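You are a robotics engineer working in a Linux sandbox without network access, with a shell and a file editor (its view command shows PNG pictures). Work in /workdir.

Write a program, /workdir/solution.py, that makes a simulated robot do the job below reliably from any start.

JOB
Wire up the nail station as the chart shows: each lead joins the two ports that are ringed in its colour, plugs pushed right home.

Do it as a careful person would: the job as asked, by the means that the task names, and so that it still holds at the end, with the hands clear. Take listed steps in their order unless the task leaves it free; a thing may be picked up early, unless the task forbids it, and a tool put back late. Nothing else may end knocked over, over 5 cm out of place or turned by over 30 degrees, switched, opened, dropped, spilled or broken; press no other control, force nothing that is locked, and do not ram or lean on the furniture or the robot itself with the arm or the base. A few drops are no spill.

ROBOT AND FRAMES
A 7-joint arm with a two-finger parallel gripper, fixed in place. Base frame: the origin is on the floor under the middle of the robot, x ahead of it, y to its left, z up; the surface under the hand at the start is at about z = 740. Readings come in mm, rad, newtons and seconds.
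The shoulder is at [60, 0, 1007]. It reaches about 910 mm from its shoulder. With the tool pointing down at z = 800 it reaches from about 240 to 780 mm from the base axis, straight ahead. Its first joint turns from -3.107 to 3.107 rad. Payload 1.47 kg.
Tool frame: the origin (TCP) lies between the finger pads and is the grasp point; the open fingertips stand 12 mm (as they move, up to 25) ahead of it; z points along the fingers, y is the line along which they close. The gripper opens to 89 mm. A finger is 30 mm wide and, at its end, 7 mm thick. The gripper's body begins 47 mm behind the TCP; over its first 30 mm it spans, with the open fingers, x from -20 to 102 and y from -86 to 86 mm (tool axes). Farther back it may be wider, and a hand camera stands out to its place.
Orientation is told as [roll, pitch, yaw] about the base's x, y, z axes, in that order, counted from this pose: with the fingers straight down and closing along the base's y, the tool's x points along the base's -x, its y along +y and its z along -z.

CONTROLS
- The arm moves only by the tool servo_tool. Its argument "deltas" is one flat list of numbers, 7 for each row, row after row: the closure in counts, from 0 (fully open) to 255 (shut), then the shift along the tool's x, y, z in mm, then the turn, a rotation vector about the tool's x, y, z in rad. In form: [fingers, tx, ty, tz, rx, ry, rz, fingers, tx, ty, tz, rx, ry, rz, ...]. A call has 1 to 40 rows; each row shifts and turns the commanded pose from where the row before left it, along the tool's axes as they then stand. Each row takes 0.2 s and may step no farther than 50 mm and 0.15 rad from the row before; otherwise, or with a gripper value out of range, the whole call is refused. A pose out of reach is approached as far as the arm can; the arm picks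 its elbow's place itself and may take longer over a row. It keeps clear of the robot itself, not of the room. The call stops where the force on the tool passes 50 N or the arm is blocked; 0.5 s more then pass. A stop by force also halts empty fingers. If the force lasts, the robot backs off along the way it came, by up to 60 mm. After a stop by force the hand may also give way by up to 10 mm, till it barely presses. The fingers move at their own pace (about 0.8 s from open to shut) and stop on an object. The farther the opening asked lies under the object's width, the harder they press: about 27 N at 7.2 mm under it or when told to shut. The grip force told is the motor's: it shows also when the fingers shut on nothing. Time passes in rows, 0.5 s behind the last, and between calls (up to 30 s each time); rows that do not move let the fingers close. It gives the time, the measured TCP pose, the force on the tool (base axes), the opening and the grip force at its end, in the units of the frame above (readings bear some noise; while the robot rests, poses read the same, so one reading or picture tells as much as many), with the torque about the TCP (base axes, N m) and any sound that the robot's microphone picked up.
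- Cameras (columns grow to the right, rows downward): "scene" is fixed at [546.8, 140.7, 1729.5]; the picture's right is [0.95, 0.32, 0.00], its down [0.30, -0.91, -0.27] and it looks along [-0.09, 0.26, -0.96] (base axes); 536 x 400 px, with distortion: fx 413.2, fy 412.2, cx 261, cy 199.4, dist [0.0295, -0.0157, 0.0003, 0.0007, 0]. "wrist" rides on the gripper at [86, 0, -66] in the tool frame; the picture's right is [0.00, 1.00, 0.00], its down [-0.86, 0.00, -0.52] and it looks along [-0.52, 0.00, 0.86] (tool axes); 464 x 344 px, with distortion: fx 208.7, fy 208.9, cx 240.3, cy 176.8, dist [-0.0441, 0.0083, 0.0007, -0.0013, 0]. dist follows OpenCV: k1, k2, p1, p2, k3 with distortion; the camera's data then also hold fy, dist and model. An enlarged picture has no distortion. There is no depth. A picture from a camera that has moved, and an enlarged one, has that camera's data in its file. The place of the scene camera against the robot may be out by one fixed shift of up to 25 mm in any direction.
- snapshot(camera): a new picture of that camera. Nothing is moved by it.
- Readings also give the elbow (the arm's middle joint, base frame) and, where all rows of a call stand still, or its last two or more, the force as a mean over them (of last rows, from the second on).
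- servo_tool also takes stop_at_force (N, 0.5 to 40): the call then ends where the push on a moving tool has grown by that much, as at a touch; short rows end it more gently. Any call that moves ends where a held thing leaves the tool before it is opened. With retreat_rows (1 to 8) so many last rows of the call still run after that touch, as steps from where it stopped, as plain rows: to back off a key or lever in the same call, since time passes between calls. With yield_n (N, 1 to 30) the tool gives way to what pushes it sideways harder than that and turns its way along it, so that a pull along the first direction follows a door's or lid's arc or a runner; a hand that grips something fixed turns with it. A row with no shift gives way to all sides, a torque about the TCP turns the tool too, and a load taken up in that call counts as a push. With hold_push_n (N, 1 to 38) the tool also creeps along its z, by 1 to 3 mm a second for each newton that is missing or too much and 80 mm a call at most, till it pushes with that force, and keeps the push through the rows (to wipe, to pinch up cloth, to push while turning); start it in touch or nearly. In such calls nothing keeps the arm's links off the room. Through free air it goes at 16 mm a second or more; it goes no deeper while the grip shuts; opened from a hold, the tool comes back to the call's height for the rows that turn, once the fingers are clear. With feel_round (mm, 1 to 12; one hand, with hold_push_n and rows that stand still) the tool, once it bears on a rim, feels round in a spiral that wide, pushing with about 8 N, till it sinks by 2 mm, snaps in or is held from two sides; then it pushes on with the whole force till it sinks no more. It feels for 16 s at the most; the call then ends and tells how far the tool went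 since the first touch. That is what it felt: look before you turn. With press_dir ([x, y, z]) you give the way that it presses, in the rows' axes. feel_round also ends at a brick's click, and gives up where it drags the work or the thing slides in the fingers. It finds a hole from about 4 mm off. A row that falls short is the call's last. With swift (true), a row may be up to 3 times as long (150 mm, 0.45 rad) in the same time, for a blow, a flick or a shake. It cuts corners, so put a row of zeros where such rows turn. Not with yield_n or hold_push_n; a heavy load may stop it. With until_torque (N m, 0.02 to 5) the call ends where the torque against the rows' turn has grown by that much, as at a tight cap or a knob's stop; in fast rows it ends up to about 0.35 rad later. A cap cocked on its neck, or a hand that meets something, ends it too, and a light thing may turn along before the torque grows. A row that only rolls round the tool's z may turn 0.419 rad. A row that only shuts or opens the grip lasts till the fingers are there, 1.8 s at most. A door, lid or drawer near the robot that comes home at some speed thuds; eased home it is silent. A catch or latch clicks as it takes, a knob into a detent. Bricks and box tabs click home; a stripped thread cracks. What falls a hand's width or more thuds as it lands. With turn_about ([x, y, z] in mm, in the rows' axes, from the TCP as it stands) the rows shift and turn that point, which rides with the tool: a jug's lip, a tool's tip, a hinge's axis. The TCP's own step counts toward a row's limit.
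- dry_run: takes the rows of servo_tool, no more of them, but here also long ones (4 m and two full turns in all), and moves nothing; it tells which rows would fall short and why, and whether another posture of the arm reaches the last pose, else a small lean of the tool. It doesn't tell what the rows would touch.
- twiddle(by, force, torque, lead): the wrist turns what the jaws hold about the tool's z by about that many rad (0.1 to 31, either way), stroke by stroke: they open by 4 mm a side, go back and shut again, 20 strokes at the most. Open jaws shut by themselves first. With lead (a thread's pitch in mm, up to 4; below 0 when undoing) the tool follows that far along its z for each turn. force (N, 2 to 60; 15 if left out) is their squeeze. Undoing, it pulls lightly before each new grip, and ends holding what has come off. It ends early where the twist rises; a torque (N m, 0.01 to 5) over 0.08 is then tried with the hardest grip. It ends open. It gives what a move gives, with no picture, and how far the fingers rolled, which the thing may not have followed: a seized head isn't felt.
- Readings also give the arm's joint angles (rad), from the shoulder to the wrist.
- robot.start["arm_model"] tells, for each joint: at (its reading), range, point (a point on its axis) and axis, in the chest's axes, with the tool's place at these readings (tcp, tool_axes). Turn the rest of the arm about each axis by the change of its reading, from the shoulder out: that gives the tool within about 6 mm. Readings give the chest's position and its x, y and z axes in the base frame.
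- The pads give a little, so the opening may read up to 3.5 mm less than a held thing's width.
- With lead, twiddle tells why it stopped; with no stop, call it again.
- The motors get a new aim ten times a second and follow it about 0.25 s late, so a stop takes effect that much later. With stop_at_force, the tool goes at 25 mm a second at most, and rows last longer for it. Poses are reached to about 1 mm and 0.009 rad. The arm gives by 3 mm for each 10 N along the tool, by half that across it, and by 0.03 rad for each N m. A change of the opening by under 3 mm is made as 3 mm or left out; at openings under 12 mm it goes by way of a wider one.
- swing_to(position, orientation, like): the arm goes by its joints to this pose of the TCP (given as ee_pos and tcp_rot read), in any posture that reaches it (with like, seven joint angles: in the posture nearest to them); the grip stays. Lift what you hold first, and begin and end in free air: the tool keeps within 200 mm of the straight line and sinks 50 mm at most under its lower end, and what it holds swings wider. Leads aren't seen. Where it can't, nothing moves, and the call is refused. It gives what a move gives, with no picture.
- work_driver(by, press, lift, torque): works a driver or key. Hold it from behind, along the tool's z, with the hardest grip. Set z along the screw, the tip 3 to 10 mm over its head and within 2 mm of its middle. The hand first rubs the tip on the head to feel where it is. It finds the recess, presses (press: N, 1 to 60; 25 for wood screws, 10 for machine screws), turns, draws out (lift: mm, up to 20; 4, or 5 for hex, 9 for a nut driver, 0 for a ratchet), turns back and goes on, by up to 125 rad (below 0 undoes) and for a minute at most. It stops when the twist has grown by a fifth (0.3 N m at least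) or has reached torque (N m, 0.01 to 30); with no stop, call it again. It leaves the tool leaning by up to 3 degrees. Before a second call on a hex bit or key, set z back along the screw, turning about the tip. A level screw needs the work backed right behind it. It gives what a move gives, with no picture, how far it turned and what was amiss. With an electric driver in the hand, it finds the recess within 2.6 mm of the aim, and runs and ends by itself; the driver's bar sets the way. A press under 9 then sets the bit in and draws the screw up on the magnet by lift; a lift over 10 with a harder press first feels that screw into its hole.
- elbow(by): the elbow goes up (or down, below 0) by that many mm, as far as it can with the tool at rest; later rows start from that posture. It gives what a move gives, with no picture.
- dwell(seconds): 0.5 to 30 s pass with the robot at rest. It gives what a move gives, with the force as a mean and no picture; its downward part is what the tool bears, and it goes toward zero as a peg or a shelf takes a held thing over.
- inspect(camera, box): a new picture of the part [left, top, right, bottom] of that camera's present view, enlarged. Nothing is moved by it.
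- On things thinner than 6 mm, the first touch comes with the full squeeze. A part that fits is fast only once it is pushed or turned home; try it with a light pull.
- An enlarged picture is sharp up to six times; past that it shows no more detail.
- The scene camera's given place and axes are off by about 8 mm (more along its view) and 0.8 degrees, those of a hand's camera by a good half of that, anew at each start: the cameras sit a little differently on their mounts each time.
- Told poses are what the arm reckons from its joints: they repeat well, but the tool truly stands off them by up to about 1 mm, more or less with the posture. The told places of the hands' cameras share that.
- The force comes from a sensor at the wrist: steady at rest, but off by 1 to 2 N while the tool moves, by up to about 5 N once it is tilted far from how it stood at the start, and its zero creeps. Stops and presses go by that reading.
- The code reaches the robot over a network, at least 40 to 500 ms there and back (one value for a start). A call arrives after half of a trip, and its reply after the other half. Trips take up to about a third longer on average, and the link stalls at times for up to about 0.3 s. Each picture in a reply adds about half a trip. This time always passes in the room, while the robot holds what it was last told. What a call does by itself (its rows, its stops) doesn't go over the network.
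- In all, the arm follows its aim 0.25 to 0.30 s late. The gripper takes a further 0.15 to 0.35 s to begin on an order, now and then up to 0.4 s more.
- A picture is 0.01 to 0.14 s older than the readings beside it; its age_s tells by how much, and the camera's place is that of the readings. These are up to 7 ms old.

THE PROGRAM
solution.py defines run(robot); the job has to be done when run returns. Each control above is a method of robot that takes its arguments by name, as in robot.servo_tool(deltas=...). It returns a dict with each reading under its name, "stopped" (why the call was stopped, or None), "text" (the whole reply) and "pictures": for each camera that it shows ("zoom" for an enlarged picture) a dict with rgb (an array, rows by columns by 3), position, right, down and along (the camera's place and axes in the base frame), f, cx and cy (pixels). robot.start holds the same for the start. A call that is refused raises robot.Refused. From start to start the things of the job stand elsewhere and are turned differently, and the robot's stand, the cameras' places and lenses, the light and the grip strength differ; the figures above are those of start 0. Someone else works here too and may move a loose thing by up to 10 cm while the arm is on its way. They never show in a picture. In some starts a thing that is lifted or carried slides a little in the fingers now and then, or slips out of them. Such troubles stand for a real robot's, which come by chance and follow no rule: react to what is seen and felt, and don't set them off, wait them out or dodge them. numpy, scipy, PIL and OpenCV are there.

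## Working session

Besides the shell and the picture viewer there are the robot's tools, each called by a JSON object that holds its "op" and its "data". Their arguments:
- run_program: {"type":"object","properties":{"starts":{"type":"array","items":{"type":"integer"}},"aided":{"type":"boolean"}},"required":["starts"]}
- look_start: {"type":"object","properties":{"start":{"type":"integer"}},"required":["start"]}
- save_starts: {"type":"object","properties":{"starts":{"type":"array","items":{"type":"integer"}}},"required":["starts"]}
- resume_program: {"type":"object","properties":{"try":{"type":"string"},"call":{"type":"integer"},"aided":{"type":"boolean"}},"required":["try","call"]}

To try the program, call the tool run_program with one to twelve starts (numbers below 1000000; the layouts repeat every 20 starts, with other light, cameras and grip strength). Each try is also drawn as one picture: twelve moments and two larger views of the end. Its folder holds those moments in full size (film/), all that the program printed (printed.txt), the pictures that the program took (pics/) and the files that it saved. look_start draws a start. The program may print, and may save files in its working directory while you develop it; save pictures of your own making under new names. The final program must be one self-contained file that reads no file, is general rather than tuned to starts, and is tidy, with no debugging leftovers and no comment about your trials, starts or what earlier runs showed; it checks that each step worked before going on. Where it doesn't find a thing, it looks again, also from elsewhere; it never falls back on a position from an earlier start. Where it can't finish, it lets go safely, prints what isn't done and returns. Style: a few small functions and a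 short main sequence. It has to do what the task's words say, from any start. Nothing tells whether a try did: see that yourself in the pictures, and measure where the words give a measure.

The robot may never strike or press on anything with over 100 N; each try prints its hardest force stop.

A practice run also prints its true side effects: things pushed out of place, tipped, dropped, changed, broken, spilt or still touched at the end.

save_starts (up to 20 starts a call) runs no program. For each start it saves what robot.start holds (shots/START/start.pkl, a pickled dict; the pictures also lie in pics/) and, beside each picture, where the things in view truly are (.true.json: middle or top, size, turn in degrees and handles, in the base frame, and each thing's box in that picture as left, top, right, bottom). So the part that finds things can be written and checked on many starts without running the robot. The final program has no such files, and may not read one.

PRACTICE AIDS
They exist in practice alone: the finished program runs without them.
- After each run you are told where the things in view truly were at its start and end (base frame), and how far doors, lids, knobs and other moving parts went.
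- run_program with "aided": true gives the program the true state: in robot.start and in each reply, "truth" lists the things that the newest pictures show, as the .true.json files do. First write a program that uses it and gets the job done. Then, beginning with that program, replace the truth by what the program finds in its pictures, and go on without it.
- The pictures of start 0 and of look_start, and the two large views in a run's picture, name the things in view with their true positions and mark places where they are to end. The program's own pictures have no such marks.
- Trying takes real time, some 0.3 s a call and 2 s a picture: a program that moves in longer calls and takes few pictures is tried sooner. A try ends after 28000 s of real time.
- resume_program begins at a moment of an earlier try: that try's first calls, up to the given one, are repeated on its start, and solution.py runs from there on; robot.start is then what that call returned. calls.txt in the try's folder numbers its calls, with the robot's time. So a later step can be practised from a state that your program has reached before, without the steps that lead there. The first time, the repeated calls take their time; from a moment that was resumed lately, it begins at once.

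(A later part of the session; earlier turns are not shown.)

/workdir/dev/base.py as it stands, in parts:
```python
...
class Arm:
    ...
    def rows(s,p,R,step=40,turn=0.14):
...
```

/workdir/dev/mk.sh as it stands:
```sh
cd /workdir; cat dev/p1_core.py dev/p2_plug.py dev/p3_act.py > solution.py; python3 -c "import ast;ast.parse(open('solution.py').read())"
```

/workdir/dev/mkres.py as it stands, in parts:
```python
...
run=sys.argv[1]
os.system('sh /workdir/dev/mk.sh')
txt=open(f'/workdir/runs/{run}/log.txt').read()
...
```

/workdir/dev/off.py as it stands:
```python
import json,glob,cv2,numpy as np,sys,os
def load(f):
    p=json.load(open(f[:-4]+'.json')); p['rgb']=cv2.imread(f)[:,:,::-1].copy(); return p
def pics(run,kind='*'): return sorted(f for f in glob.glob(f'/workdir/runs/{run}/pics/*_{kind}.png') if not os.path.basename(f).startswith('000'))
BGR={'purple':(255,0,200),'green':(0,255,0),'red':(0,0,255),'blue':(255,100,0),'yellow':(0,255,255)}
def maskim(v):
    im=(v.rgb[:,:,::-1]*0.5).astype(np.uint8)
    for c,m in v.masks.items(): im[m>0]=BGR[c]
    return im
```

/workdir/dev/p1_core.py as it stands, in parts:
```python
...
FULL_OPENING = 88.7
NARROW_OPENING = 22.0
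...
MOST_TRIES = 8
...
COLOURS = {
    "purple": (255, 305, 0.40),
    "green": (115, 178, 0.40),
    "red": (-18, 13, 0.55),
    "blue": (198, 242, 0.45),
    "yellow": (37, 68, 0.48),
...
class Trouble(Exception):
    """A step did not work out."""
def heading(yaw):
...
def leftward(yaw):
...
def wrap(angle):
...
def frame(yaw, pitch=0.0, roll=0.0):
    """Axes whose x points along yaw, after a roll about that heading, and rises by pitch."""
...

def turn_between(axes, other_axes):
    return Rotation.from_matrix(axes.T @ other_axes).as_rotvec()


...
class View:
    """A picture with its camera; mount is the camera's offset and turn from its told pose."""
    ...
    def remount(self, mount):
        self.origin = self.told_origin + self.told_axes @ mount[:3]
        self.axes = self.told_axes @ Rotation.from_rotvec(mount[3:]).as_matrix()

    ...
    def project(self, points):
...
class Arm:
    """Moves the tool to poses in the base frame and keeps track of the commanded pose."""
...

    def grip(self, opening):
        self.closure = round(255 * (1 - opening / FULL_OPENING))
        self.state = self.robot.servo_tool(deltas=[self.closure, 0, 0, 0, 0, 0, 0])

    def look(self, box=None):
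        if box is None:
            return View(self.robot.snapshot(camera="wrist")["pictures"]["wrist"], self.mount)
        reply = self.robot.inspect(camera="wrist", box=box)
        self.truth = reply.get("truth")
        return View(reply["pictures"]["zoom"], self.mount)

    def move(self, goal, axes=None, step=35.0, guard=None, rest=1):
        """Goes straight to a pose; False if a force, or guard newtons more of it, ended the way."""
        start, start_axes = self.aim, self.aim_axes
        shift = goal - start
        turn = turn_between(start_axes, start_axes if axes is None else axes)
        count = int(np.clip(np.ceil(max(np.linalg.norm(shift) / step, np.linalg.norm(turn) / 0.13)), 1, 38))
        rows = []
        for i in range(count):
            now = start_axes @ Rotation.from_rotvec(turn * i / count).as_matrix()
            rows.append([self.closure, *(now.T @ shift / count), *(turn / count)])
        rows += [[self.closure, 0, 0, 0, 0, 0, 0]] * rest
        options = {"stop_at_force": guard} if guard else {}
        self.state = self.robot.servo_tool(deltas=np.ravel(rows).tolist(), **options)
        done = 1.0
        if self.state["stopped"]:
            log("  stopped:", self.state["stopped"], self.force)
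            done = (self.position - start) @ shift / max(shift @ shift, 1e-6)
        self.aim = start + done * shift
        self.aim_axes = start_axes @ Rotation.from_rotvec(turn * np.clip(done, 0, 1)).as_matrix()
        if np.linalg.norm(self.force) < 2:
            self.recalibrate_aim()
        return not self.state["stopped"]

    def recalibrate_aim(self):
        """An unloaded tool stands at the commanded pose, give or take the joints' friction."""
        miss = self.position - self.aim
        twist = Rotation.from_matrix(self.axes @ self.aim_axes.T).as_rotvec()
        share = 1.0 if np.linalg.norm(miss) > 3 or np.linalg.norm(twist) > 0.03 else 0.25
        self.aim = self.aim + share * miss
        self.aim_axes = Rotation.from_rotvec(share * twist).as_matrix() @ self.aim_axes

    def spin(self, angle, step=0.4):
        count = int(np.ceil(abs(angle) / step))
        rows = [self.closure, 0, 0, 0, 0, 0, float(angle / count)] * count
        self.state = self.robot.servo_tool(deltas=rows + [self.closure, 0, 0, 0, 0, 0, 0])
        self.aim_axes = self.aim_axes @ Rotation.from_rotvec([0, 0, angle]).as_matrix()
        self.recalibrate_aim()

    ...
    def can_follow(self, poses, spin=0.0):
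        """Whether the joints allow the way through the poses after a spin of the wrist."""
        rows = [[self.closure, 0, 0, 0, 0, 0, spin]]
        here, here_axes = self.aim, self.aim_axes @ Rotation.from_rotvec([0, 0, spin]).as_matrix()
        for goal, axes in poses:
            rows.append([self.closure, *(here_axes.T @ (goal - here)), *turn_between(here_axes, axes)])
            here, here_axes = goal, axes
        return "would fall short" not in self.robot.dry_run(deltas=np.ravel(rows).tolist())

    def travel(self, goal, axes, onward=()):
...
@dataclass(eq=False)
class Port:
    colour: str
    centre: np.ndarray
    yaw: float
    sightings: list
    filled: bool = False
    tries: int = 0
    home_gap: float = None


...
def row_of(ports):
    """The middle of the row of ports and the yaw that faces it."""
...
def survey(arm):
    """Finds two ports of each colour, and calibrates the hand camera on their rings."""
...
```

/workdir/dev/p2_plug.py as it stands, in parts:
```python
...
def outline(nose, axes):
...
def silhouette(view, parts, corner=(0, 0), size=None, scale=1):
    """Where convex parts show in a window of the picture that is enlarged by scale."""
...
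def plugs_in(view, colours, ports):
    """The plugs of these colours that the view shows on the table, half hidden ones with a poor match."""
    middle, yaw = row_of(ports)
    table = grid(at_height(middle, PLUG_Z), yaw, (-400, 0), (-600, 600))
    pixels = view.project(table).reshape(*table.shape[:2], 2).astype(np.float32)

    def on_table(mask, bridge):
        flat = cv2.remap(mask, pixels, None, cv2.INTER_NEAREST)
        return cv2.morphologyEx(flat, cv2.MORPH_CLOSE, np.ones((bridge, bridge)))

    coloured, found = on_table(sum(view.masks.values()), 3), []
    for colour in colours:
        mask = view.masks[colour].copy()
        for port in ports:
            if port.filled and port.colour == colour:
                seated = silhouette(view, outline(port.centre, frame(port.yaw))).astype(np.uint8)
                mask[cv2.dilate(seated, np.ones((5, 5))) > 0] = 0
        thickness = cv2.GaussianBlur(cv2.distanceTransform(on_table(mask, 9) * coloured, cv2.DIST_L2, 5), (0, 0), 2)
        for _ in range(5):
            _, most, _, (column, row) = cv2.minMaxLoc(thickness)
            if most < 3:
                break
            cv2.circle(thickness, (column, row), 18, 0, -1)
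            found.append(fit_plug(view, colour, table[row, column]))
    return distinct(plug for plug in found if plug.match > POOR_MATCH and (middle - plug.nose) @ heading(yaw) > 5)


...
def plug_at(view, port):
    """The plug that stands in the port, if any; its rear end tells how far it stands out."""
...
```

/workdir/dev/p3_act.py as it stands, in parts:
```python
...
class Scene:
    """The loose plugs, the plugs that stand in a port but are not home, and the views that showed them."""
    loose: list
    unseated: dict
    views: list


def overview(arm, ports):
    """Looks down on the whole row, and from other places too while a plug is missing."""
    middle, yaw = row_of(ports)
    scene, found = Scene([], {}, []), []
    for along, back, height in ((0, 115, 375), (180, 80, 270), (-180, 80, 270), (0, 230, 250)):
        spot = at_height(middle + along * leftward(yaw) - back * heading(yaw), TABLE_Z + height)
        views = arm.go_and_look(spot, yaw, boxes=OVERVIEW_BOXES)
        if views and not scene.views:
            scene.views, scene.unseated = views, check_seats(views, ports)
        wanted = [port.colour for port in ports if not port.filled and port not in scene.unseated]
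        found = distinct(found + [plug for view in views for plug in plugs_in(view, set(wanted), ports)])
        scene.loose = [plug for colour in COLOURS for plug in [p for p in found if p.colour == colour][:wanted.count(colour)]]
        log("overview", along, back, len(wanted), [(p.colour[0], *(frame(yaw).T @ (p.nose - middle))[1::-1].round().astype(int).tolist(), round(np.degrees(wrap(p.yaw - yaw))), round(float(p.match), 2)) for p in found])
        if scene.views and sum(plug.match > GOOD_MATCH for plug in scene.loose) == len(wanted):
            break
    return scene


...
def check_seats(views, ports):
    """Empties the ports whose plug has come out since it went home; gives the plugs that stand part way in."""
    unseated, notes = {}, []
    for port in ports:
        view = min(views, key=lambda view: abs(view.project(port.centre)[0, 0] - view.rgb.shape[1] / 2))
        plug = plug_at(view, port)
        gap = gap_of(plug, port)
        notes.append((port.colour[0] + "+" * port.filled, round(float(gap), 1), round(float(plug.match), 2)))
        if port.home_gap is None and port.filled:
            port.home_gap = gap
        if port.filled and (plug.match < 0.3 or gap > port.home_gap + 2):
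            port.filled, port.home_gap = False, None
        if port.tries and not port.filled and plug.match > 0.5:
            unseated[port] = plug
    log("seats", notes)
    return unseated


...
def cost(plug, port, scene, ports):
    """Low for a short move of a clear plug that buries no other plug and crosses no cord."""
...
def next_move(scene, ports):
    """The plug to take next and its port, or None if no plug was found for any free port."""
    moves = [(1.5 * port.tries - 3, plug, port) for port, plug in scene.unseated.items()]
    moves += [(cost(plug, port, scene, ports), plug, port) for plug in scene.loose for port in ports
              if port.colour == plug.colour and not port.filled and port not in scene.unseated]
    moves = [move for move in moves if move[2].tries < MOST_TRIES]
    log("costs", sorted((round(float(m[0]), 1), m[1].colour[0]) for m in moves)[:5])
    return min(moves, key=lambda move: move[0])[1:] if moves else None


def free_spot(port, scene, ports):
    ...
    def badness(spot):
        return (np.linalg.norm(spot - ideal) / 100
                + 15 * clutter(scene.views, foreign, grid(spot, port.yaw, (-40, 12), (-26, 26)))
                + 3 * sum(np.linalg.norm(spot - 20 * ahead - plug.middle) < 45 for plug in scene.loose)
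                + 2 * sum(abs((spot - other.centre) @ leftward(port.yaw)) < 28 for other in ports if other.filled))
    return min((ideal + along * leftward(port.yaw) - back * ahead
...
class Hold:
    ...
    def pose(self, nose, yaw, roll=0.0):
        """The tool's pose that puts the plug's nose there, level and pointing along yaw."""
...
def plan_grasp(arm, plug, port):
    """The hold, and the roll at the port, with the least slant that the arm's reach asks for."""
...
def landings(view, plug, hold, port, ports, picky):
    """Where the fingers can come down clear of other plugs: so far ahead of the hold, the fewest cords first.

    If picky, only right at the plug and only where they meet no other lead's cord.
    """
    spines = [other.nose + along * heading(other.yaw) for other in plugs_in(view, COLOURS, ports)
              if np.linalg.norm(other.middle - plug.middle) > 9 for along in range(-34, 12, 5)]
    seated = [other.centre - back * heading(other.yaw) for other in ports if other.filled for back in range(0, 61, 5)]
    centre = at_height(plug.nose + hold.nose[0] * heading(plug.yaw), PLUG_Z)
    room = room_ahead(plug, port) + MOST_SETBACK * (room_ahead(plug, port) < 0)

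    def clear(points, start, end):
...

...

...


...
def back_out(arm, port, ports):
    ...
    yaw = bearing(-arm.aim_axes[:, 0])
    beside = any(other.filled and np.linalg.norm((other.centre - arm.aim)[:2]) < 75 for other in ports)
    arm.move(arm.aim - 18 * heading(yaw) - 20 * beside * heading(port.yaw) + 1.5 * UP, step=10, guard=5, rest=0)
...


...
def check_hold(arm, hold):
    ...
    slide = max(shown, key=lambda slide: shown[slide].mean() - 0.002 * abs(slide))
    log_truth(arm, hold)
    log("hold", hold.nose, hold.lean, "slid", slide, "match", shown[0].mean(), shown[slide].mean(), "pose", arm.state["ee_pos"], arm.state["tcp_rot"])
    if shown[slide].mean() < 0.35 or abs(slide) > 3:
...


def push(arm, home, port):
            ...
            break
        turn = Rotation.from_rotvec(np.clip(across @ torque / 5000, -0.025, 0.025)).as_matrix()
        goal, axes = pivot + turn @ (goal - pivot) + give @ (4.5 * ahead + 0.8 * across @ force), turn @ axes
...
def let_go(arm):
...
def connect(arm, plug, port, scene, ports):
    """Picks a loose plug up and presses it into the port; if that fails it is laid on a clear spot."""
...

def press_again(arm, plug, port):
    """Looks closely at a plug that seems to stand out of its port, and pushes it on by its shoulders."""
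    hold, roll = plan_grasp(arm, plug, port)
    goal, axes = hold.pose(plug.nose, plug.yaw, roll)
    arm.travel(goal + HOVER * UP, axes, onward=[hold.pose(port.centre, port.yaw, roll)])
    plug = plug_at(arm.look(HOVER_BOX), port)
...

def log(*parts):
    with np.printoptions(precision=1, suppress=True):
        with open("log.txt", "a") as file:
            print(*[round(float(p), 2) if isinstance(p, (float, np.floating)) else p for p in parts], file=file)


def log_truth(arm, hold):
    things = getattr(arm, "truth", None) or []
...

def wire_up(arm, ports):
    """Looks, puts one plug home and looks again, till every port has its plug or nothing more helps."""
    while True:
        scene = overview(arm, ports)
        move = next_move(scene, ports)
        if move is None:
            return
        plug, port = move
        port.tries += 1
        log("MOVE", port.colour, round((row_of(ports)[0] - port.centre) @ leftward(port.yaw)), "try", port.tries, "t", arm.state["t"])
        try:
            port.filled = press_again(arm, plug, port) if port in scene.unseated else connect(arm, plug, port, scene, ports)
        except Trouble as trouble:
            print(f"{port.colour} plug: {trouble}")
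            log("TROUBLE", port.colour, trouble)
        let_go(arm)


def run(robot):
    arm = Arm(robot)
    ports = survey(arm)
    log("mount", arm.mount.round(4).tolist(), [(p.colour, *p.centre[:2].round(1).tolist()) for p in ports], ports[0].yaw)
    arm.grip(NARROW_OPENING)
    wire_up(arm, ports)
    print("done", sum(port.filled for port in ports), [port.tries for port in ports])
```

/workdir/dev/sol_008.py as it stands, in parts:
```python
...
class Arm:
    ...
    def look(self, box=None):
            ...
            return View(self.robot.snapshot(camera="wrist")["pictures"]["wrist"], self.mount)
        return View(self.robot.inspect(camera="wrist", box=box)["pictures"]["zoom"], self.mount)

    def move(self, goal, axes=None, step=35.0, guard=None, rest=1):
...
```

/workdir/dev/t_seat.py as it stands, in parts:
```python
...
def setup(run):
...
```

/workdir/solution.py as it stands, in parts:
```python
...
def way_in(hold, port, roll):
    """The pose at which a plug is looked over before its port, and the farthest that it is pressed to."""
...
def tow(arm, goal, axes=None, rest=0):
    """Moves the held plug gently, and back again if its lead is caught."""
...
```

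```bash
cd /workdir && cp -r dev /tmp/dev_021 && mkdir -p dev/old21 && cp dev/p1_core.py dev/p2_plug.py dev/p3_act.py dev/old21/ && python3 - <<'EOF'
import re
def sub(path, old, new, count=1):
    s=open(path).read()
    assert s.count(old)>=1, (path, old)
    assert count!=1 or s.count(old)==1, (path, old, s.count(old))
    open(path,'w').write(s.replace(old,new))
p1,p2,p3='dev/p1_core.py','dev/p2_plug.py','dev/p3_act.py'
sub(p1,'''class Port:
    colour: str
    centre: np.ndarray
    yaw: float
    sightings: list
    filled: bool = False
''','''class Port:
    """It is filled once its plug has gone home; plug is the one last seen standing in it, home or not."""
    colour: str
    centre: np.ndarray
    yaw: float
    sightings: list
    plug: "Plug" = None
    filled: bool = False
''')
sub(p1,'''    def grip(self, opening):
        self.closure = round(255 * (1 - opening / FULL_OPENING))
        self.state = self.robot.servo_tool(deltas=[self.closure, 0, 0, 0, 0, 0, 0])
''','''    def rows(self, steps):
        return [float(number) for step in steps for number in (self.closure, *step)]

    def servo(self, steps, rest, **options):
        try:
            self.state = self.robot.servo_tool(deltas=self.rows(steps + [np.zeros(6)] * rest), **options)
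        except self.robot.Refused as refusal:
            raise Trouble(f"a move was refused: {refusal}") from None

    def grip(self, opening):
        self.closure = round(255 * (1 - opening / FULL_OPENING))
        self.servo([], rest=1)
''')
sub(p1,'''        rows = []
        for i in range(count):
            now = start_axes @ Rotation.from_rotvec(turn * i / count).as_matrix()
            rows.append([self.closure, *(now.T @ shift / count), *(turn / count)])
        rows += [[self.closure, 0, 0, 0, 0, 0, 0]] * rest
        options = {"stop_at_force": guard} if guard else {}
        self.state = self.robot.servo_tool(deltas=np.ravel(rows).tolist(), **options)
''','''        steps = [np.append(shift @ start_axes @ rotation(turn * i / count), turn) / count for i in range(count)]
        self.servo(steps, rest, **({"stop_at_force": guard} if guard else {}))
''')
sub(p1,'''start_axes @ Rotation.from_rotvec(turn * np.clip(done, 0, 1)).as_matrix()''','''start_axes @ rotation(turn * np.clip(done, 0, 1))''')
sub(p1,'''Rotation.from_rotvec(share * twist).as_matrix() @ self.aim_axes''','''rotation(share * twist) @ self.aim_axes''')
sub(p1,'''        rows = [self.closure, 0, 0, 0, 0, 0, float(angle / count)] * count
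        self.state = self.robot.servo_tool(deltas=rows + [self.closure, 0, 0, 0, 0, 0, 0])
        self.aim_axes = self.aim_axes @ Rotation.from_rotvec([0, 0, angle]).as_matrix()
''','''        self.servo([[0, 0, 0, 0, 0, angle / count]] * count, rest=1)
        self.aim_axes = self.aim_axes @ rotation([0, 0, angle])
''')
sub(p1,'''        rows = [[self.closure, 0, 0, 0, 0, 0, spin]]
        here, here_axes = self.aim, self.aim_axes @ Rotation.from_rotvec([0, 0, spin]).as_matrix()
        for goal, axes in poses:
            rows.append([self.closure, *(here_axes.T @ (goal - here)), *turn_between(here_axes, axes)])
            here, here_axes = goal, axes
        return "would fall short" not in self.robot.dry_run(deltas=np.ravel(rows).tolist())
''','''        steps, here, here_axes = [[0, 0, 0, 0, 0, spin]], self.aim, self.aim_axes @ rotation([0, 0, spin])
        for goal, axes in poses:
            steps.append([*(here_axes.T @ (goal - here)), *turn_between(here_axes, axes)])
            here, here_axes = goal, axes
        try:
            return "would fall short" not in self.robot.dry_run(deltas=self.rows(steps))
        except self.robot.Refused:
            return False
''')
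sub(p1,'''self.told_axes @ Rotation.from_rotvec(mount[3:]).as_matrix()''','''self.told_axes @ rotation(mount[3:])''')
sub(p1,'''def turn_between(axes, other_axes):''','''def rotation(turn):
    return Rotation.from_rotvec(turn).as_matrix()


def turn_between(axes, other_axes):''')
sub(p1,'''        reply = self.robot.inspect(camera="wrist", box=box)
        self.truth = reply.get("truth")
        return View(reply["pictures"]["zoom"], self.mount)
''','''        return View(self.robot.inspect(camera="wrist", box=box)["pictures"]["zoom"], self.mount)
''')
sub(p2,'''            if port.filled and port.colour == colour:
                seated = silhouette(view, outline(port.centre, frame(port.yaw))).astype(np.uint8)
                mask[cv2.dilate(seated, np.ones((5, 5))) > 0] = 0
''','''            if port.plug and port.colour == colour:
                parts = outline(port.centre, frame(port.yaw)) + outline(port.plug.nose, frame(port.yaw))
                mask[cv2.dilate(silhouette(view, parts).astype(np.uint8), np.ones((5, 5))) > 0] = 0
''')
sub(p2,'''(middle - plug.nose) @ heading(yaw) > 5)''','''(middle - plug.middle) @ heading(yaw) > 8)''')
sub(p3,'''    """The loose plugs, the plugs that stand in a port but are not home, and the views that showed them."""
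    loose: list
    unseated: dict
    views: list
''','''    """The loose plugs, and the views of the whole row."""
    loose: list
    views: list
''')
sub(p3,'Scene([], {}, []), []','Scene([], []), []')
sub(p3,'''            scene.views, scene.unseated = views, check_seats(views, ports)
        wanted = [port.colour for port in ports if not port.filled and port not in scene.unseated]
''','''            scene.views = views
            check_seats(views, ports)
        wanted = [port.colour for port in ports if not port.filled and not port.plug]
''')
sub(p3,'''    """Empties the ports whose plug has come out since it went home; gives the plugs that stand part way in."""
    unseated, notes = {}, []
''','''    """Notes what stands in each port, and whether a plug has come out since it went home."""
    notes = []  # DEV
''')
sub(p3,'''round(float(plug.match), 2)))
        if port.home_gap''','''round(float(plug.match), 2)))  # DEV
        if port.home_gap''')
sub(p3,'''        if port.tries and not port.filled and plug.match > 0.5:
            unseated[port] = plug
    log("seats", notes)
    return unseated
''','''        port.plug = plug if port.filled or (port.tries and plug.match > 0.5) else None
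    log("seats", notes)
''')
sub(p3,'''    moves = [(1.5 * port.tries - 3, plug, port) for port, plug in scene.unseated.items()]
    moves += [(cost(plug, port, scene, ports), plug, port) for plug in scene.loose for port in ports
              if port.colour == plug.colour and not port.filled and port not in scene.unseated]
    moves = [move for move in moves if move[2].tries < MOST_TRIES]
''','''    waiting = [port for port in ports if not port.filled and port.tries < MOST_TRIES]
    moves = [(1.5 * port.tries - 3, port.plug, port) for port in waiting if port.plug]
    moves += [(cost(plug, port, scene, ports), plug, port) for port in waiting for plug in scene.loose
              if plug.colour == port.colour and not port.plug]
''')
sub(p3,'for other in ports if other.filled))','for other in ports if other.plug))')
sub(p3,'for other in ports if other.filled for back','for other in ports if other.plug for back')
sub(p3,'beside = any(other.filled and','beside = any(other.plug and')
sub(p3,'Rotation.from_rotvec(np.clip(across @ torque / 5000, -0.025, 0.025)).as_matrix()','rotation(np.clip(across @ torque / 5000, -0.025, 0.025))')
sub(p3,'    log_truth(arm, hold)\n','')
s=open(p3).read()
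i=s.index('def log(*parts)')
s=s[:i]+'''def wire_up(arm, ports):
    """Looks, puts one plug home and looks again, till every port has its plug or nothing more helps."""
    while True:
        scene = overview(arm, ports)
        move = next_move(scene, ports)
        if move is None:
            return
        plug, port = move
        port.tries += 1
        log("MOVE", port.colour, round((row_of(ports)[0] - port.centre) @ leftward(port.yaw)), "try", port.tries, "t", arm.state["t"])
        try:
            port.filled = press_again(arm, port) if port.plug else connect(arm, plug, port, scene, ports)
        except Trouble as trouble:
            print(f"A try with a {port.colour} plug was given up: {trouble}.")
            log("TROUBLE", port.colour, trouble)
        let_go(arm)


def report(ports):
    home = [port.colour for port in ports if port.filled]
    unwired = [colour for colour in COLOURS if home.count(colour) < 2]
    for colour in unwired:
        print(f"Not done: the {colour} lead has {home.count(colour)} of its 2 plugs home.")
    if not unwired:
        print("Every lead joins its two ports.")


def run(robot):
    arm, ports = Arm(robot), []
    try:
        ports = survey(arm)
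        log("mount", arm.mount.round(4).tolist(), [(p.colour, *p.centre[:2].round(1).tolist()) for p in ports], ports[0].yaw)
        arm.grip(NARROW_OPENING)
        wire_up(arm, ports)
    except Trouble as trouble:
        print(f"Stopped early: {trouble}.")
    report(ports)
'''
open(p3,'w').write(s)
sub(p3,'''def press_again(arm, plug, port):
    """Looks closely at a plug that seems to stand out of its port, and pushes it on by its shoulders."""
    hold, roll = plan_grasp(arm, plug, port)
    goal, axes = hold.pose(plug.nose, plug.yaw, roll)
''','''def press_again(arm, port):
    """Looks closely at a plug that seems to stand out of its port, and pushes it on by its shoulders."""
    hold, roll = plan_grasp(arm, port.plug, port)
    goal, axes = hold.pose(port.plug.nose, port.yaw, roll)
''')
open('dev/p4_log.py','w').write('''

def log(*parts):
    with np.printoptions(precision=1, suppress=True):
        with open("log.txt", "a") as file:
            print(*[round(float(p), 2) if isinstance(p, (float, np.floating)) else p for p in parts], file=file)
''')
open('dev/mk.sh','w').write('''cd /workdir; cat dev/p1_core.py dev/p2_plug.py dev/p3_act.py dev/p4_log.py "$@" > solution.py; python3 -c "import ast;ast.parse(open('solution.py').read())"\n''')
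open('dev/mkfinal.sh','w').write('''cd /workdir; cat dev/p1_core.py dev/p2_plug.py dev/p3_act.py | grep -vE '^ *log\\(|# DEV$' > solution.py; python3 -c "import ast;ast.parse(open('solution.py').read())"; python3 -m pyflakes solution.py 2>/dev/null; grep -n "log" solution.py\n''')
EOF
sh dev/mk.sh; grep -n "unseated" solution.py; grep -h "^seats" runs/021_*/log.txt | grep -oE "\('.\+', [-0-9.]+, [-0-9.]+\)" | tr -d "()'," | awk '{print $3}' | sort -n | head -5 | xargs;  grep -h "^seats" runs/021_*/log.txt | grep -oE "\('.', [-0-9.]+, [-0-9.]+\)" | tr -d "()'," | awk '{print $3,$2,$1}' | sort -rn | head -8 | xargs; cat dev/mkres.py
```

```text
0.67 0.69 0.7 0.7 0.71
0.69 2.5 p -0.1 13.5 y -0.28 -4.0 r -0.28 -4.0 p -0.29 -4.0 r -0.29 -4.0 p -0.3 -4.0 p -0.3 -4.0 p
# usage: mkres.py run [extra.py] -> solution.py that resumes with that run's survey
import sys,re,pickle,os
run=sys.argv[1]
os.system('sh /workdir/dev/mk.sh')
txt=open(f'/workdir/runs/{run}/log.txt').read()
m=re.search(r'mount (\[.*?\]) (\[.*\]) (\S+)',txt)
s=pickle.load(open('/workdir/shots/0/start.pkl','rb'))
tail=f'''
ARM_MODEL = {s["arm_model"]!r}
MOUNT = {m.group(1)}
PORTS = {m.group(2)}

def resumed(robot):
    robot.start.setdefault("arm_model", {s["arm_model"]!r})
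    arm = Arm(robot); arm.mount = np.array({m.group(1)})
    ports = [Port(c, np.array([x, y, PORT_Z]), 0, []) for c, x, y in {m.group(2)}]
    yaw = row_of(ports)[1]
    for p in ports: p.yaw = yaw
    log("mount", arm.mount.round(4).tolist(), [(p.colour, *p.centre[:2].round(1).tolist()) for p in ports], ports[0].yaw)
    arm.grip(NARROW_OPENING)
    views = arm.go_and_look(at_height(row_of(ports)[0] - 115 * heading(yaw), TABLE_Z + 375), yaw, boxes=OVERVIEW_BOXES)
    for p in ports: p.tries = 1
    for p in check_seats(views, ports): p.filled = True
    for p in ports: p.tries = int(p.filled)
    return arm, ports

def run(robot):
    arm, ports = resumed(robot)
    wire_up(arm, ports)
    print("done", sum(port.filled for port in ports), [port.tries for port in ports])
'''
if len(sys.argv)>2: tail+=open(sys.argv[2]).read()
open('/workdir/solution.py','a').write(tail)
```

```bash
cd /workdir && python3 - <<'EOF'
s=open('dev/mkres.py').read()
s=s.replace("    for p in check_seats(views, ports): p.filled = True\n","    check_seats(views, ports)\n    for p in ports: p.filled = p.plug is not None\n")
open('dev/mkres.py','w').write(s)
EOF
cat > dev/t_near.py <<'EOF'
from t_seat import *
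from multiprocessing import Pool
def work(run):
    mount,ports=setup(run); middle,yaw=row_of(ports); out=[]
    state={p:None for p in ports}
    zs=pics(run,'zoom'); n=0
    for k,f in enumerate(zs):
        pic=load(f)
        if pic['f']>700: continue
        v=View(pic,mount)
        if v.origin[2]>1150:
            n+=1
            if n%3==1:
                views=[View(load(g),mount) for g in zs[k:k+3]]
                for p in ports:
                    view=min(views,key=lambda view: abs(view.project(p.centre)[0,0]-view.rgb.shape[1]/2))
                    pl=plug_at(view,p); p.plug=pl if pl.match>0.5 else None
        for p in plugs_in(v,COLOURS,ports):
            l=frame(yaw).T@(p.nose-middle)
            if l[0]>-6 or p.match<0.45: out.append((run[-2:],f[-13:-9],p.colour[0],int(l[1]),int(l[0]),round(np.degrees(wrap(p.yaw-yaw))),round(float(p.match),2)))
    return out
if __name__=='__main__':
    for r in Pool(4).map(work,sys.argv[1:]):
        near=[x for x in r if x[4]>-6]; weak=[x for x in r if x[4]<=-6]
        print(len(near),near[:6],'| weak',len(weak),weak[:4])
EOF
cd dev && time python3 t_near.py 021_start3{3,4,5,6,7,8} 021_start5{1,2}
```

```text
0 [] | weak 1 [('33', '/160', 'g', 124, -72, -150, 0.34)]
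0 [] | weak 0 []
108 [('35', '/035', 'b', -159, -3, -2, 0.86), ('35', '/035', 'b', -237, -4, -2, 0.86), ('35', '/036', 'b', -237, -4, -2, 0.87), ('35', '/036', 'b', -159, -2, -1, 0.87), ('35', '/042', 'b', -158, -2, -2, 0.83), ('35', '/042', 'b', -236, -3, -2, 0.65)] | weak 5 [('35', '/056', 'g', 194, -127, 18, 0.29), ('35', '/114', 'g', 194, -127, 17, 0.33), ('35', '/167', 'g', 194, -127, 18, 0.34), ('35', '/225', 'g', 194, -127, 18, 0.28)]
0 [] | weak 0 []
0 [] | weak 4 [('37', '/073', 'r', -40, -108, -18, 0.33), ('37', '/129', 'y', -253, -113, 21, 0.31), ('37', '/201', 'r', -41, -108, -19, 0.34), ('37', '/373', 'p', 183, -184, -71, 0.27)]
0 [] | weak 0 []
0 [] | weak 0 []
0 [] | weak 2 [('52', '/119', 'y', -276, -126, 172, 0.32), ('52', '/304', 'y', -264, -80, -42, 0.35)]
real	1m35.882s
user	2m57.587s
sys	0m5.750s
```

```bash
cd /workdir && cat > dev/x_faults.py <<'EOF'


# practice only: fault injection
RNG = np.random.default_rng()
FAULTS = [0]
real_carry, real_grasp = carry, grasp


def carry(arm, hold, port, roll):
    if RNG.random() < 0.3 and FAULTS[0] < 5:
        FAULTS[0] += 1
        goal, axes = way_in(hold, port, roll)[0]
        share = RNG.uniform(0.2, 1)
        end = RNG.random() < 0.35
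        if end:
            roll = real_carry(arm, hold, port, roll)
            arm.move(arm.aim + RNG.uniform(10, 55) * heading(port.yaw), step=10, guard=5)
        else:
            arm.move(arm.aim + share * (goal - arm.aim), step=10, guard=5)
        log("FAULT drop", end, share)
        arm.grip(NARROW_OPENING)
        arm.move(arm.aim, rest=3)
        arm.grip(0)
        tow(arm, arm.aim)
    return real_carry(arm, hold, port, roll)


def grasp(arm, plug, hold):
    hold = real_grasp(arm, plug, hold)
    if RNG.random() < 0.25:
        error = np.array([RNG.uniform(-4, 4), 0, RNG.uniform(-3, 3)])
        log("FAULT hold", error)
        hold.nose = hold.nose + error
    return hold
EOF
sh dev/mk.sh dev/x_faults.py; tail -5 solution.py
```

```text
    if RNG.random() < 0.25:
        error = np.array([RNG.uniform(-4, 4), 0, RNG.uniform(-3, 3)])
        log("FAULT hold", error)
        hold.nose = hold.nose + error
    return hold
```

{"op": "run_program", "data": {"starts": [55,44,56,58,47,54], "aided": true}}

```text
start 55: the program ran to its end; ended at 614 s after 428 calls; force stops 0; side effects: none; picture: runs/022_start55/film.png
truly, at the start (base frame, mm): purple lead middle [165.0, 588.0, 743.0]; purple plug middle [202.0, 694.0, 746.0], turned -40.0 degrees; purple plug middle [262.0, 644.0, 746.0], turned -40.0 degrees; green lead middle [247.0, 417.0, 743.0]; green plug middle [267.0, 527.0, 746.0], turned -31.0 degrees; green plug middle [334.0, 487.0, 746.0], turned -31.0 degrees; red lead middle [389.0, 392.0, 743.0]; red plug middle [445.0, 489.0, 746.0], turned -51.0 degrees; red plug middle [495.0, 429.0, 746.0], turned -51.0 degrees; blue lead middle [553.0, 266.0, 743.0]; blue plug middle [603.0, 369.0, 746.0], turned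 -46.0 degrees; blue plug middle [657.0, 313.0, 746.0], turned -46.0 degrees; yellow lead middle [674.0, 107.0, 743.0]; yellow plug middle [678.0, 221.0, 746.0], turned -22.0 degrees; yellow plug middle [750.0, 192.0, 746.0], turned -22.0 degrees
truly, at the end (base frame, mm): purple lead middle [265.0, 571.0, 755.0]; purple plug middle [256.0, 715.0, 766.0], turned -44.0 degrees; purple plug middle [411.0, 562.0, 766.0], turned -45.0 degrees; green lead middle [316.0, 513.0, 752.0]; green plug middle [334.0, 638.0, 766.0], turned -45.0 degrees; green plug middle [440.0, 532.0, 766.0], turned -45.0 degrees; red lead middle [418.0, 407.0, 752.0]; red plug middle [470.0, 502.0, 766.0], turned -45.0 degrees; red plug middle [518.0, 454.0, 766.0], turned -46.0 degrees; blue lead middle [517.0, 309.0, 752.0]; blue plug middle [550.0, 426.0, 766.0], turned -45.0 degrees; blue plug middle [636.0, 339.0, 766.0], turned -45.0 degrees; yellow lead middle [580.0, 268.0, 773.0]; yellow plug middle [707.0, 269.0, 766.0], turned -45.0 degrees; yellow plug middle [579.0, 397.0, 766.0], turned -45.0 degrees
A try with a red plug was given up: the plug has slid in the fingers.
A try with a purple plug was given up: the plug slipped out of the fingers.
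Every lead joins its two ports.

start 44: the program ran to its end; ended at 1377 s after 855 calls; force stops 0; side effects: none; picture: runs/022_start44/film.png
truly, at the start (base frame, mm): purple lead middle [271.0, 506.0, 743.0]; purple plug middle [303.0, 613.0, 746.0], turned -37.0 degrees; purple plug middle [366.0, 566.0, 746.0], turned -37.0 degrees; green lead middle [330.0, 336.0, 743.0]; green plug middle [367.0, 442.0, 746.0], turned -40.0 degrees; green plug middle [427.0, 392.0, 746.0], turned -40.0 degrees; red lead middle [500.0, 258.0, 743.0]; red plug middle [497.0, 370.0, 746.0], turned -19.0 degrees; red plug middle [571.0, 345.0, 746.0], turned -19.0 degrees; blue lead middle [602.0, 181.0, 743.0]; blue plug middle [637.0, 289.0, 746.0], turned -38.0 degrees; blue plug middle [698.0, 242.0, 747.0], turned -38.0 degrees; yellow lead middle [655.0, 145.0, 744.0]; yellow plug middle [745.0, 215.0, 746.0], turned -73.0 degrees; yellow plug middle [769.0, 141.0, 746.0], turned -72.0 degrees
truly, at the end (base frame, mm): purple lead middle [337.0, 501.0, 751.0]; purple plug middle [327.0, 645.0, 766.0], turned -44.0 degrees; purple plug middle [481.0, 491.0, 766.0], turned -46.0 degrees; green lead middle [385.0, 443.0, 752.0]; green plug middle [405.0, 568.0, 766.0], turned -45.0 degrees; green plug middle [511.0, 462.0, 766.0], turned -45.0 degrees; red lead middle [491.0, 335.0, 752.0]; red plug middle [541.0, 432.0, 766.0], turned -45.0 degrees; red plug middle [589.0, 384.0, 766.0], turned -45.0 degrees; blue lead middle [598.0, 243.0, 763.0]; blue plug middle [620.0, 355.0, 766.0], turned -45.0 degrees; blue plug middle [707.0, 269.0, 766.0], turned -45.0 degrees; yellow lead middle [601.0, 169.0, 761.0]; yellow plug middle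 [438.0, 158.0, 747.0], turned -135.0 degrees; yellow plug middle [777.0, 198.0, 766.0], turned -46.0 degrees
A try with a purple plug was given up: the plug slipped out of the fingers.
A try with a red plug was given up: the plug slipped out of the fingers.
A try with a green plug was given up: the pin did not find its hole.
A try with a green plug was given up: the plug has slid in the fingers.
A try with a yellow plug was given up: the plug has slid in the fingers.
A try with a yellow plug was given up: the plug slipped out of the fingers.
A try with a green plug was given up: the plug slipped out of the fingers.
A try with a green plug was given up: it is hemmed in by other leads.
A try with a green plug was given up: the plug slipped out of the fingers.
A try with a yellow plug was given up: the plug has slid in the fingers.
Not done: the yellow lead has 1 of its 2 plugs home.

start 56: the program ran to its end; ended at 591 s after 424 calls; force stops 0; side effects: none; picture: runs/022_start56/film.png
truly, at the start (base frame, mm): purple lead middle [174.0, 507.0, 743.0]; purple plug middle [219.0, 610.0, 746.0], turned -44.0 degrees; purple plug middle [275.0, 556.0, 746.0], turned -44.0 degrees; green lead middle [255.0, 404.0, 743.0]; green plug middle [337.0, 480.0, 746.0], turned -68.0 degrees; green plug middle [367.0, 408.0, 746.0], turned -68.0 degrees; red lead middle [391.0, 249.0, 743.0]; red plug middle [420.0, 357.0, 746.0], turned -35.0 degrees; red plug middle [484.0, 312.0, 746.0], turned -35.0 degrees; blue lead middle [498.0, 231.0, 743.0]; blue plug middle [589.0, 299.0, 746.0], turned -79.0 degrees; blue plug middle [604.0, 222.0, 746.0], turned -79.0 degrees; yellow lead middle [592.0, 106.0, 743.0]; yellow plug middle [680.0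, 178.0, 746.0], turned -71.0 degrees; yellow plug middle [706.0, 104.0, 746.0], turned -71.0 degrees
truly, at the end (base frame, mm): purple lead middle [267.0, 500.0, 754.0]; purple plug middle [257.0, 645.0, 766.0], turned -43.0 degrees; purple plug middle [411.0, 491.0, 766.0], turned -46.0 degrees; green lead middle [313.0, 445.0, 752.0]; green plug middle [335.0, 567.0, 766.0], turned -44.0 degrees; green plug middle [440.0, 461.0, 766.0], turned -45.0 degrees; red lead middle [422.0, 333.0, 753.0]; red plug middle [470.0, 432.0, 766.0], turned -45.0 degrees; red plug middle [518.0, 383.0, 766.0], turned -45.0 degrees; blue lead middle [526.0, 235.0, 753.0]; blue plug middle [549.0, 355.0, 766.0], turned -45.0 degrees; blue plug middle [636.0, 269.0, 766.0], turned -45.0 degrees; yellow lead middle [578.0, 199.0, 772.0]; yellow plug middle [707.0, 198.0, 766.0], turned -45.0 degrees; yellow plug middle [579.0, 326.0, 766.0], turned -45.0 degrees
A try with a blue plug was given up: the plug slipped out of the fingers.
A try with a green plug was given up: the plug slipped out of the fingers.
Every lead joins its two ports.

start 58: the program ran to its end; ended at 633 s after 398 calls; force stops 0; side effects: none; picture: runs/022_start58/film.png
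truly, at the start (base frame, mm): purple lead middle [71.0, 542.0, 742.0]; purple plug middle [145.0, 627.0, 746.0], turned -62.0 degrees; purple plug middle [182.0, 558.0, 746.0], turned -61.0 degrees; green lead middle [242.0, 522.0, 743.0]; green plug middle [321.0, 607.0, 746.0], turned -68.0 degrees; green plug middle [350.0, 534.0, 746.0], turned -68.0 degrees; red lead middle [374.0, 326.0, 743.0]; red plug middle [410.0, 432.0, 746.0], turned -38.0 degrees; red plug middle [470.0, 384.0, 746.0], turned -42.0 degrees; blue lead middle [498.0, 311.0, 743.0]; blue plug middle [592.0, 375.0, 746.0], turned -76.0 degrees; blue plug middle [611.0, 299.0, 746.0], turned -76.0 degrees; yellow lead middle [586.0, 127.0, 743.0]; yellow plug middle [638.0, 229.0, 746.0], turned -47.0 degrees; yellow plug middle [691.0, 171.0, 746.0], turned -47.0 degrees
truly, at the end (base frame, mm): purple lead middle [265.0, 573.0, 755.0]; purple plug middle [257.0, 716.0, 766.0], turned -45.0 degrees; purple plug middle [411.0, 562.0, 767.0], turned -45.0 degrees; green lead middle [319.0, 509.0, 751.0]; green plug middle [334.0, 638.0, 766.0], turned -44.0 degrees; green plug middle [440.0, 532.0, 766.0], turned -46.0 degrees; red lead middle [422.0, 403.0, 752.0]; red plug middle [470.0, 502.0, 766.0], turned -45.0 degrees; red plug middle [518.0, 454.0, 766.0], turned -45.0 degrees; blue lead middle [519.0, 307.0, 752.0]; blue plug middle [549.0, 426.0, 766.0], turned -45.0 degrees; blue plug middle [636.0, 339.0, 766.0], turned -45.0 degrees; yellow lead middle [571.0, 260.0, 753.0]; yellow plug middle [579.0, 397.0, 766.0], turned -45.0 degrees; yellow plug middle [707.0, 269.0, 766.0], turned -45.0 degrees
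A try with a red plug was given up: the plug slipped out of the fingers.
Every lead joins its two ports.

start 47: the program ran to its end; ended at 817 s after 575 calls; force stops 0; side effects: none; picture: runs/022_start47/film.png
truly, at the start (base frame, mm): purple lead middle [105.0, 498.0, 743.0]; purple plug middle [94.0, 610.0, 746.0], turned -15.0 degrees; purple plug middle [170.0, 590.0, 746.0], turned -15.0 degrees; green lead middle [182.0, 381.0, 743.0]; green plug middle [251.0, 470.0, 746.0], turned -58.0 degrees; green plug middle [292.0, 403.0, 746.0], turned -58.0 degrees; red lead middle [362.0, 279.0, 743.0]; red plug middle [391.0, 381.0, 746.0], turned -25.0 degrees; red plug middle [461.0, 348.0, 746.0], turned -25.0 degrees; blue lead middle [405.0, 170.0, 743.0]; blue plug middle [435.0, 280.0, 746.0], turned -35.0 degrees; blue plug middle [499.0, 236.0, 746.0], turned -35.0 degrees; yellow lead middle [552.0, 52.0, 743.0]; yellow plug middle [568.0, 165.0, 746.0], turned -28.0 degrees; yellow plug middle [637.0, 129.0, 746.0], turned -28.0 degrees
truly, at the end (base frame, mm): purple lead middle [195.0, 501.0, 754.0]; purple plug middle [186.0, 645.0, 766.0], turned -44.0 degrees; purple plug middle [340.0, 491.0, 766.0], turned -45.0 degrees; green lead middle [244.0, 442.0, 750.0]; green plug middle [264.0, 567.0, 765.0], turned -44.0 degrees; green plug middle [370.0, 461.0, 765.0], turned -45.0 degrees; red lead middle [337.0, 348.0, 753.0]; red plug middle [399.0, 432.0, 766.0], turned -45.0 degrees; red plug middle [447.0, 383.0, 766.0], turned -45.0 degrees; blue lead middle [449.0, 236.0, 752.0]; blue plug middle [479.0, 356.0, 766.0], turned -45.0 degrees; blue plug middle [566.0, 269.0, 766.0], turned -45.0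 degrees; yellow lead middle [499.0, 191.0, 753.0]; yellow plug middle [508.0, 326.0, 766.0], turned -45.0 degrees; yellow plug middle [636.0, 198.0, 766.0], turned -45.0 degrees
A try with a red plug was given up: the plug slipped out of the fingers.
A try with a green plug was given up: the plug slipped out of the fingers.
A try with a green plug was given up: the plug slipped out of the fingers.
A try with a yellow plug was given up: the plug slipped out of the fingers.
A try with a yellow plug was given up: it is hemmed in by other leads.
A try with a yellow plug was given up: the plug has slid in the fingers.
A try with a yellow plug was given up: the plug slipped out of the fingers.
Every lead joins its two ports.

start 54: the program ran to its end; ended at 756 s after 551 calls; force stops 0; side effects: none; picture: runs/022_start54/film.png
truly, at the start (base frame, mm): purple lead middle [9.0, 496.0, 743.0]; purple plug middle [52.0, 596.0, 746.0], turned -44.0 degrees; purple plug middle [112.0, 547.0, 747.0], turned -41.0 degrees; green lead middle [123.0, 461.0, 744.0]; green plug middle [175.0, 559.0, 746.0], turned -47.0 degrees; green plug middle [227.0, 503.0, 746.0], turned -45.0 degrees; red lead middle [206.0, 328.0, 743.0]; red plug middle [270.0, 420.0, 746.0], turned -55.0 degrees; red plug middle [315.0, 356.0, 746.0], turned -55.0 degrees; blue lead middle [352.0, 264.0, 743.0]; blue plug middle [427.0, 350.0, 746.0], turned -61.0 degrees; blue plug middle [465.0, 282.0, 746.0], turned -61.0 degrees; yellow lead middle [514.0, 141.0, 743.0]; yellow plug middle [526.0, 255.0, 746.0], turned -26.0 degrees; yellow plug middle [596.0, 220.0, 746.0], turned -26.0 degrees
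truly, at the end (base frame, mm): purple lead middle [160.0, 537.0, 754.0]; purple plug middle [151.0, 680.0, 766.0], turned -44.0 degrees; purple plug middle [305.0, 527.0, 766.0], turned -45.0 degrees; green lead middle [206.0, 481.0, 751.0]; green plug middle [228.0, 603.0, 766.0], turned -45.0 degrees; green plug middle [334.0, 497.0, 766.0], turned -46.0 degrees; red lead middle [314.0, 371.0, 752.0]; red plug middle [364.0, 467.0, 766.0], turned -45.0 degrees; red plug middle [412.0, 419.0, 766.0], turned -45.0 degrees; blue lead middle [412.0, 273.0, 752.0]; blue plug middle [443.0, 391.0, 766.0], turned -45.0 degrees; blue plug middle [530.0, 304.0, 766.0], turned -45.0 degrees; yellow lead middle [465.0, 225.0, 753.0]; yellow plug middle [473.0, 361.0, 766.0], turned -45.0 degrees; yellow plug middle [601.0, 233.0, 766.0], turned -45.0 degrees
A try with a green plug was given up: the plug slipped out of the fingers.
A try with a yellow plug was given up: the plug has slid in the fingers.
A try with a purple plug was given up: it is hemmed in by other leads.
A try with a purple plug was given up: it is hemmed in by other leads.
A try with a purple plug was given up: it is hemmed in by other leads.
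A try with a purple plug was given up: it is hemmed in by other leads.
A try with a purple plug was given up: it is hemmed in by other leads.
Every lead joins its two ports.
```

```bash
cd /workdir && grep -E "MOVE|TROUBLE|FAULT|set down|^down|draw|stopped|overview 0 115|hover|swept" runs/022_start44/log.txt | tail -62 | cut -c1-170; tail -8 runs/022_start44/log.txt | cut -c1-200
```

```text
MOVE purple -112 try 1 t 827.7
hover [375.3 577.8 746.5] 52.36 0.84 moved [0.7 0.3 0. ] -0.87
draw plan 3 -0.74 [ 66.6 111.5  89.7 134.8]
down 0 [-0.4 -0.  -0.5] [ 0.3 -0.1 -0.4]
overview 0 115 3 [('y', -132, -68, 19, 0.76), ('g', 78, -69, 7, 0.76), ('g', 164, -114, 12, 0.64)]
MOVE green -220 try 1 t 886.2
hover [376.  456.7 746.5] 55.71 0.67 moved [ 1.2 -0.4  0. ] -1.76
draw plan 2 -0.85 [150.8 198.6 166.8 214.6]
  stopped: stopped in row 11: the force on the tool changed by as much as was asked; the commanded pose now lies on the row's line, as far along as the tool got [ 0.1  0.
  drawn [ 0.3 -0.3  5.2] 3.2 [ 0.3  0.2 -0.6]
TROUBLE green it is hemmed in by other leads
overview 0 115 3 [('g', 168, -157, 20, 0.77), ('g', 77, -69, 7, 0.76), ('y', -133, -68, 18, 0.67)]
MOVE green -220 try 2 t 918.0
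hover [342.7 430.1 746.5] 63.01 0.81 moved [1.  0.1 0. ] -1.48
draw plan 3 -0.84 [192.  239.4 215.5 262.5]
down 0 [-0.1 -0.2 -0.2] [ 0.1 -0.1 -0.5]
overview 0 115 2 [('g', 75, -72, -26, 0.77), ('y', -132, -68, 18, 0.69)]
MOVE yellow 125 try 4 t 972.5
hover [617.3 282.  746.5] 50.02 0.71 moved [1.1 1.5 0. ] -13.2
hover [616.8 281.3 746.5] 56.1 0.72 moved [-0.5 -0.7  0. ] 6.08
draw plan 2 -0.63 [104.6 129.9 115.3 137.3]
down 0 [ 0.5 -0.2  0. ] [ 0.  -0.2 -0.7]
overview 0 115 2 [('g', 74, -72, -26, 0.77), ('y', -119, -73, 27, 0.72)]
MOVE green -70 try 4 t 1037.4
hover [468.7 424.4 746.5] 18.03 0.81 moved [0.9 0.3 0. ] -0.57
draw plan 2 -0.75 [105.2 151.2 119.8 166.4]
down 0 [ 0.5  0.5 -0.2] [ 0.2 -0.3 -1.2]
FAULT drop False 0.39
TROUBLE green the plug slipped out of the fingers
overview 0 115 2 [('g', 68, -73, -37, 0.79), ('y', -119, -73, 29, 0.68)]
MOVE green -70 try 5 t 1071.0
hover [473.1 418.4 746.5] 5.98 0.81 moved [ 1.1 -0.4  0. ] -1.6
draw plan 2 -0.82 [102.  145.1 114.9 160. ]
down 0 [-0.1 -0.7  0.2] [ 0.1 -0.4 -1. ]
overview 0 115 1 [('y', -119, -73, 28, 0.73)]
MOVE yellow 125 try 5 t 1130.3
hover [604.5 287.7 746.5] 57.48 0.7 moved [0.8 1.6 0. ] -15.29
hover [603.9 288.2 746.5] 66.35 0.7 moved [-0.6  0.5  0. ] 8.87
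draw plan 2 -0.63 [106.9 127.4 116.6 135.1]
down 0 [0.4 0.2 0.3] [ 0.4 -0.2 -0.8]
overview 0 115 1 [('y', -123, -72, 24, 0.76)]
MOVE yellow 125 try 6 t 1193.9
hover [607.5 286.  746.5] 54.85 0.68 moved [0.8 1.5 0. ] -14.39
hover [606.8 286.1 746.5] 62.85 0.68 moved [-0.7  0.1  0. ] 8.0
draw plan 2 -0.64 [107.2 129.5 116.3 140.5]
down 0 [ 0.1 -0.2 -0.4] [ 0.2 -0.6 -0.9]
overview 0 115 1 [('y', -124, -71, 24, 0.76)]
MOVE yellow 125 try 7 t 1254.6
hover [610.8 286.  746.5] 51.3 0.67 moved [1.9 1.4 0. ] -18.01
hover [609.4 285.7 746.5] 61.06 0.68 moved [-1.4 -0.4  0. ] 9.76
draw plan 2 -0.68 [106.  129.4 115.6 141.8]
down 0 [-0.   0.4  0.3] [ 0.3 -0.3 -0.8]
overview 0 115 1 [('y', -125, -70, 21, 0.77)]
MOVE yellow 125 try 8 t 1316.8
hover [610.3 285.1 746.5] 51.95 0.67 moved [0.5 1.  0. ] -14.15
hover [609.8 286.1 746.5] 60.4 0.68 moved [-0.5  1.   0. ] 8.45
draw plan 2 -0.67 [105.5 128.1 115.2 139.6]
down 0 [ 0.2 -0.1 -0.1] [ 0.6 -0.3 -0.7]
FAULT hold [-1.1  0.   1.7]
set down 1.0 [-0.2 -0.1 -0.5]
TROUBLE yellow the plug has slid in the fingers
overview 0 115 1 []
set down 1.0 [-0.2 -0.1 -0.5]
TROUBLE yellow the plug has slid in the fingers
seats [('p+', 1.0, 0.86), ('p+', -0.5, 0.82), ('g+', 0.5, 0.85), ('g+', -0.5, 0.83), ('r+', -1.5, 0.85), ('r+', -0.5, 0.85), ('b+', 0.5, 0.84), ('b+', -0.5, 0.84), ('y', -4.0, -0.44), ('y+', 1.0, 0.86
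overview 0 115 1 []
overview 180 80 1 []
overview -180 80 1 []
overview 0 230 1 [('y', -85, -287, 130, 0.93)]
costs []
```

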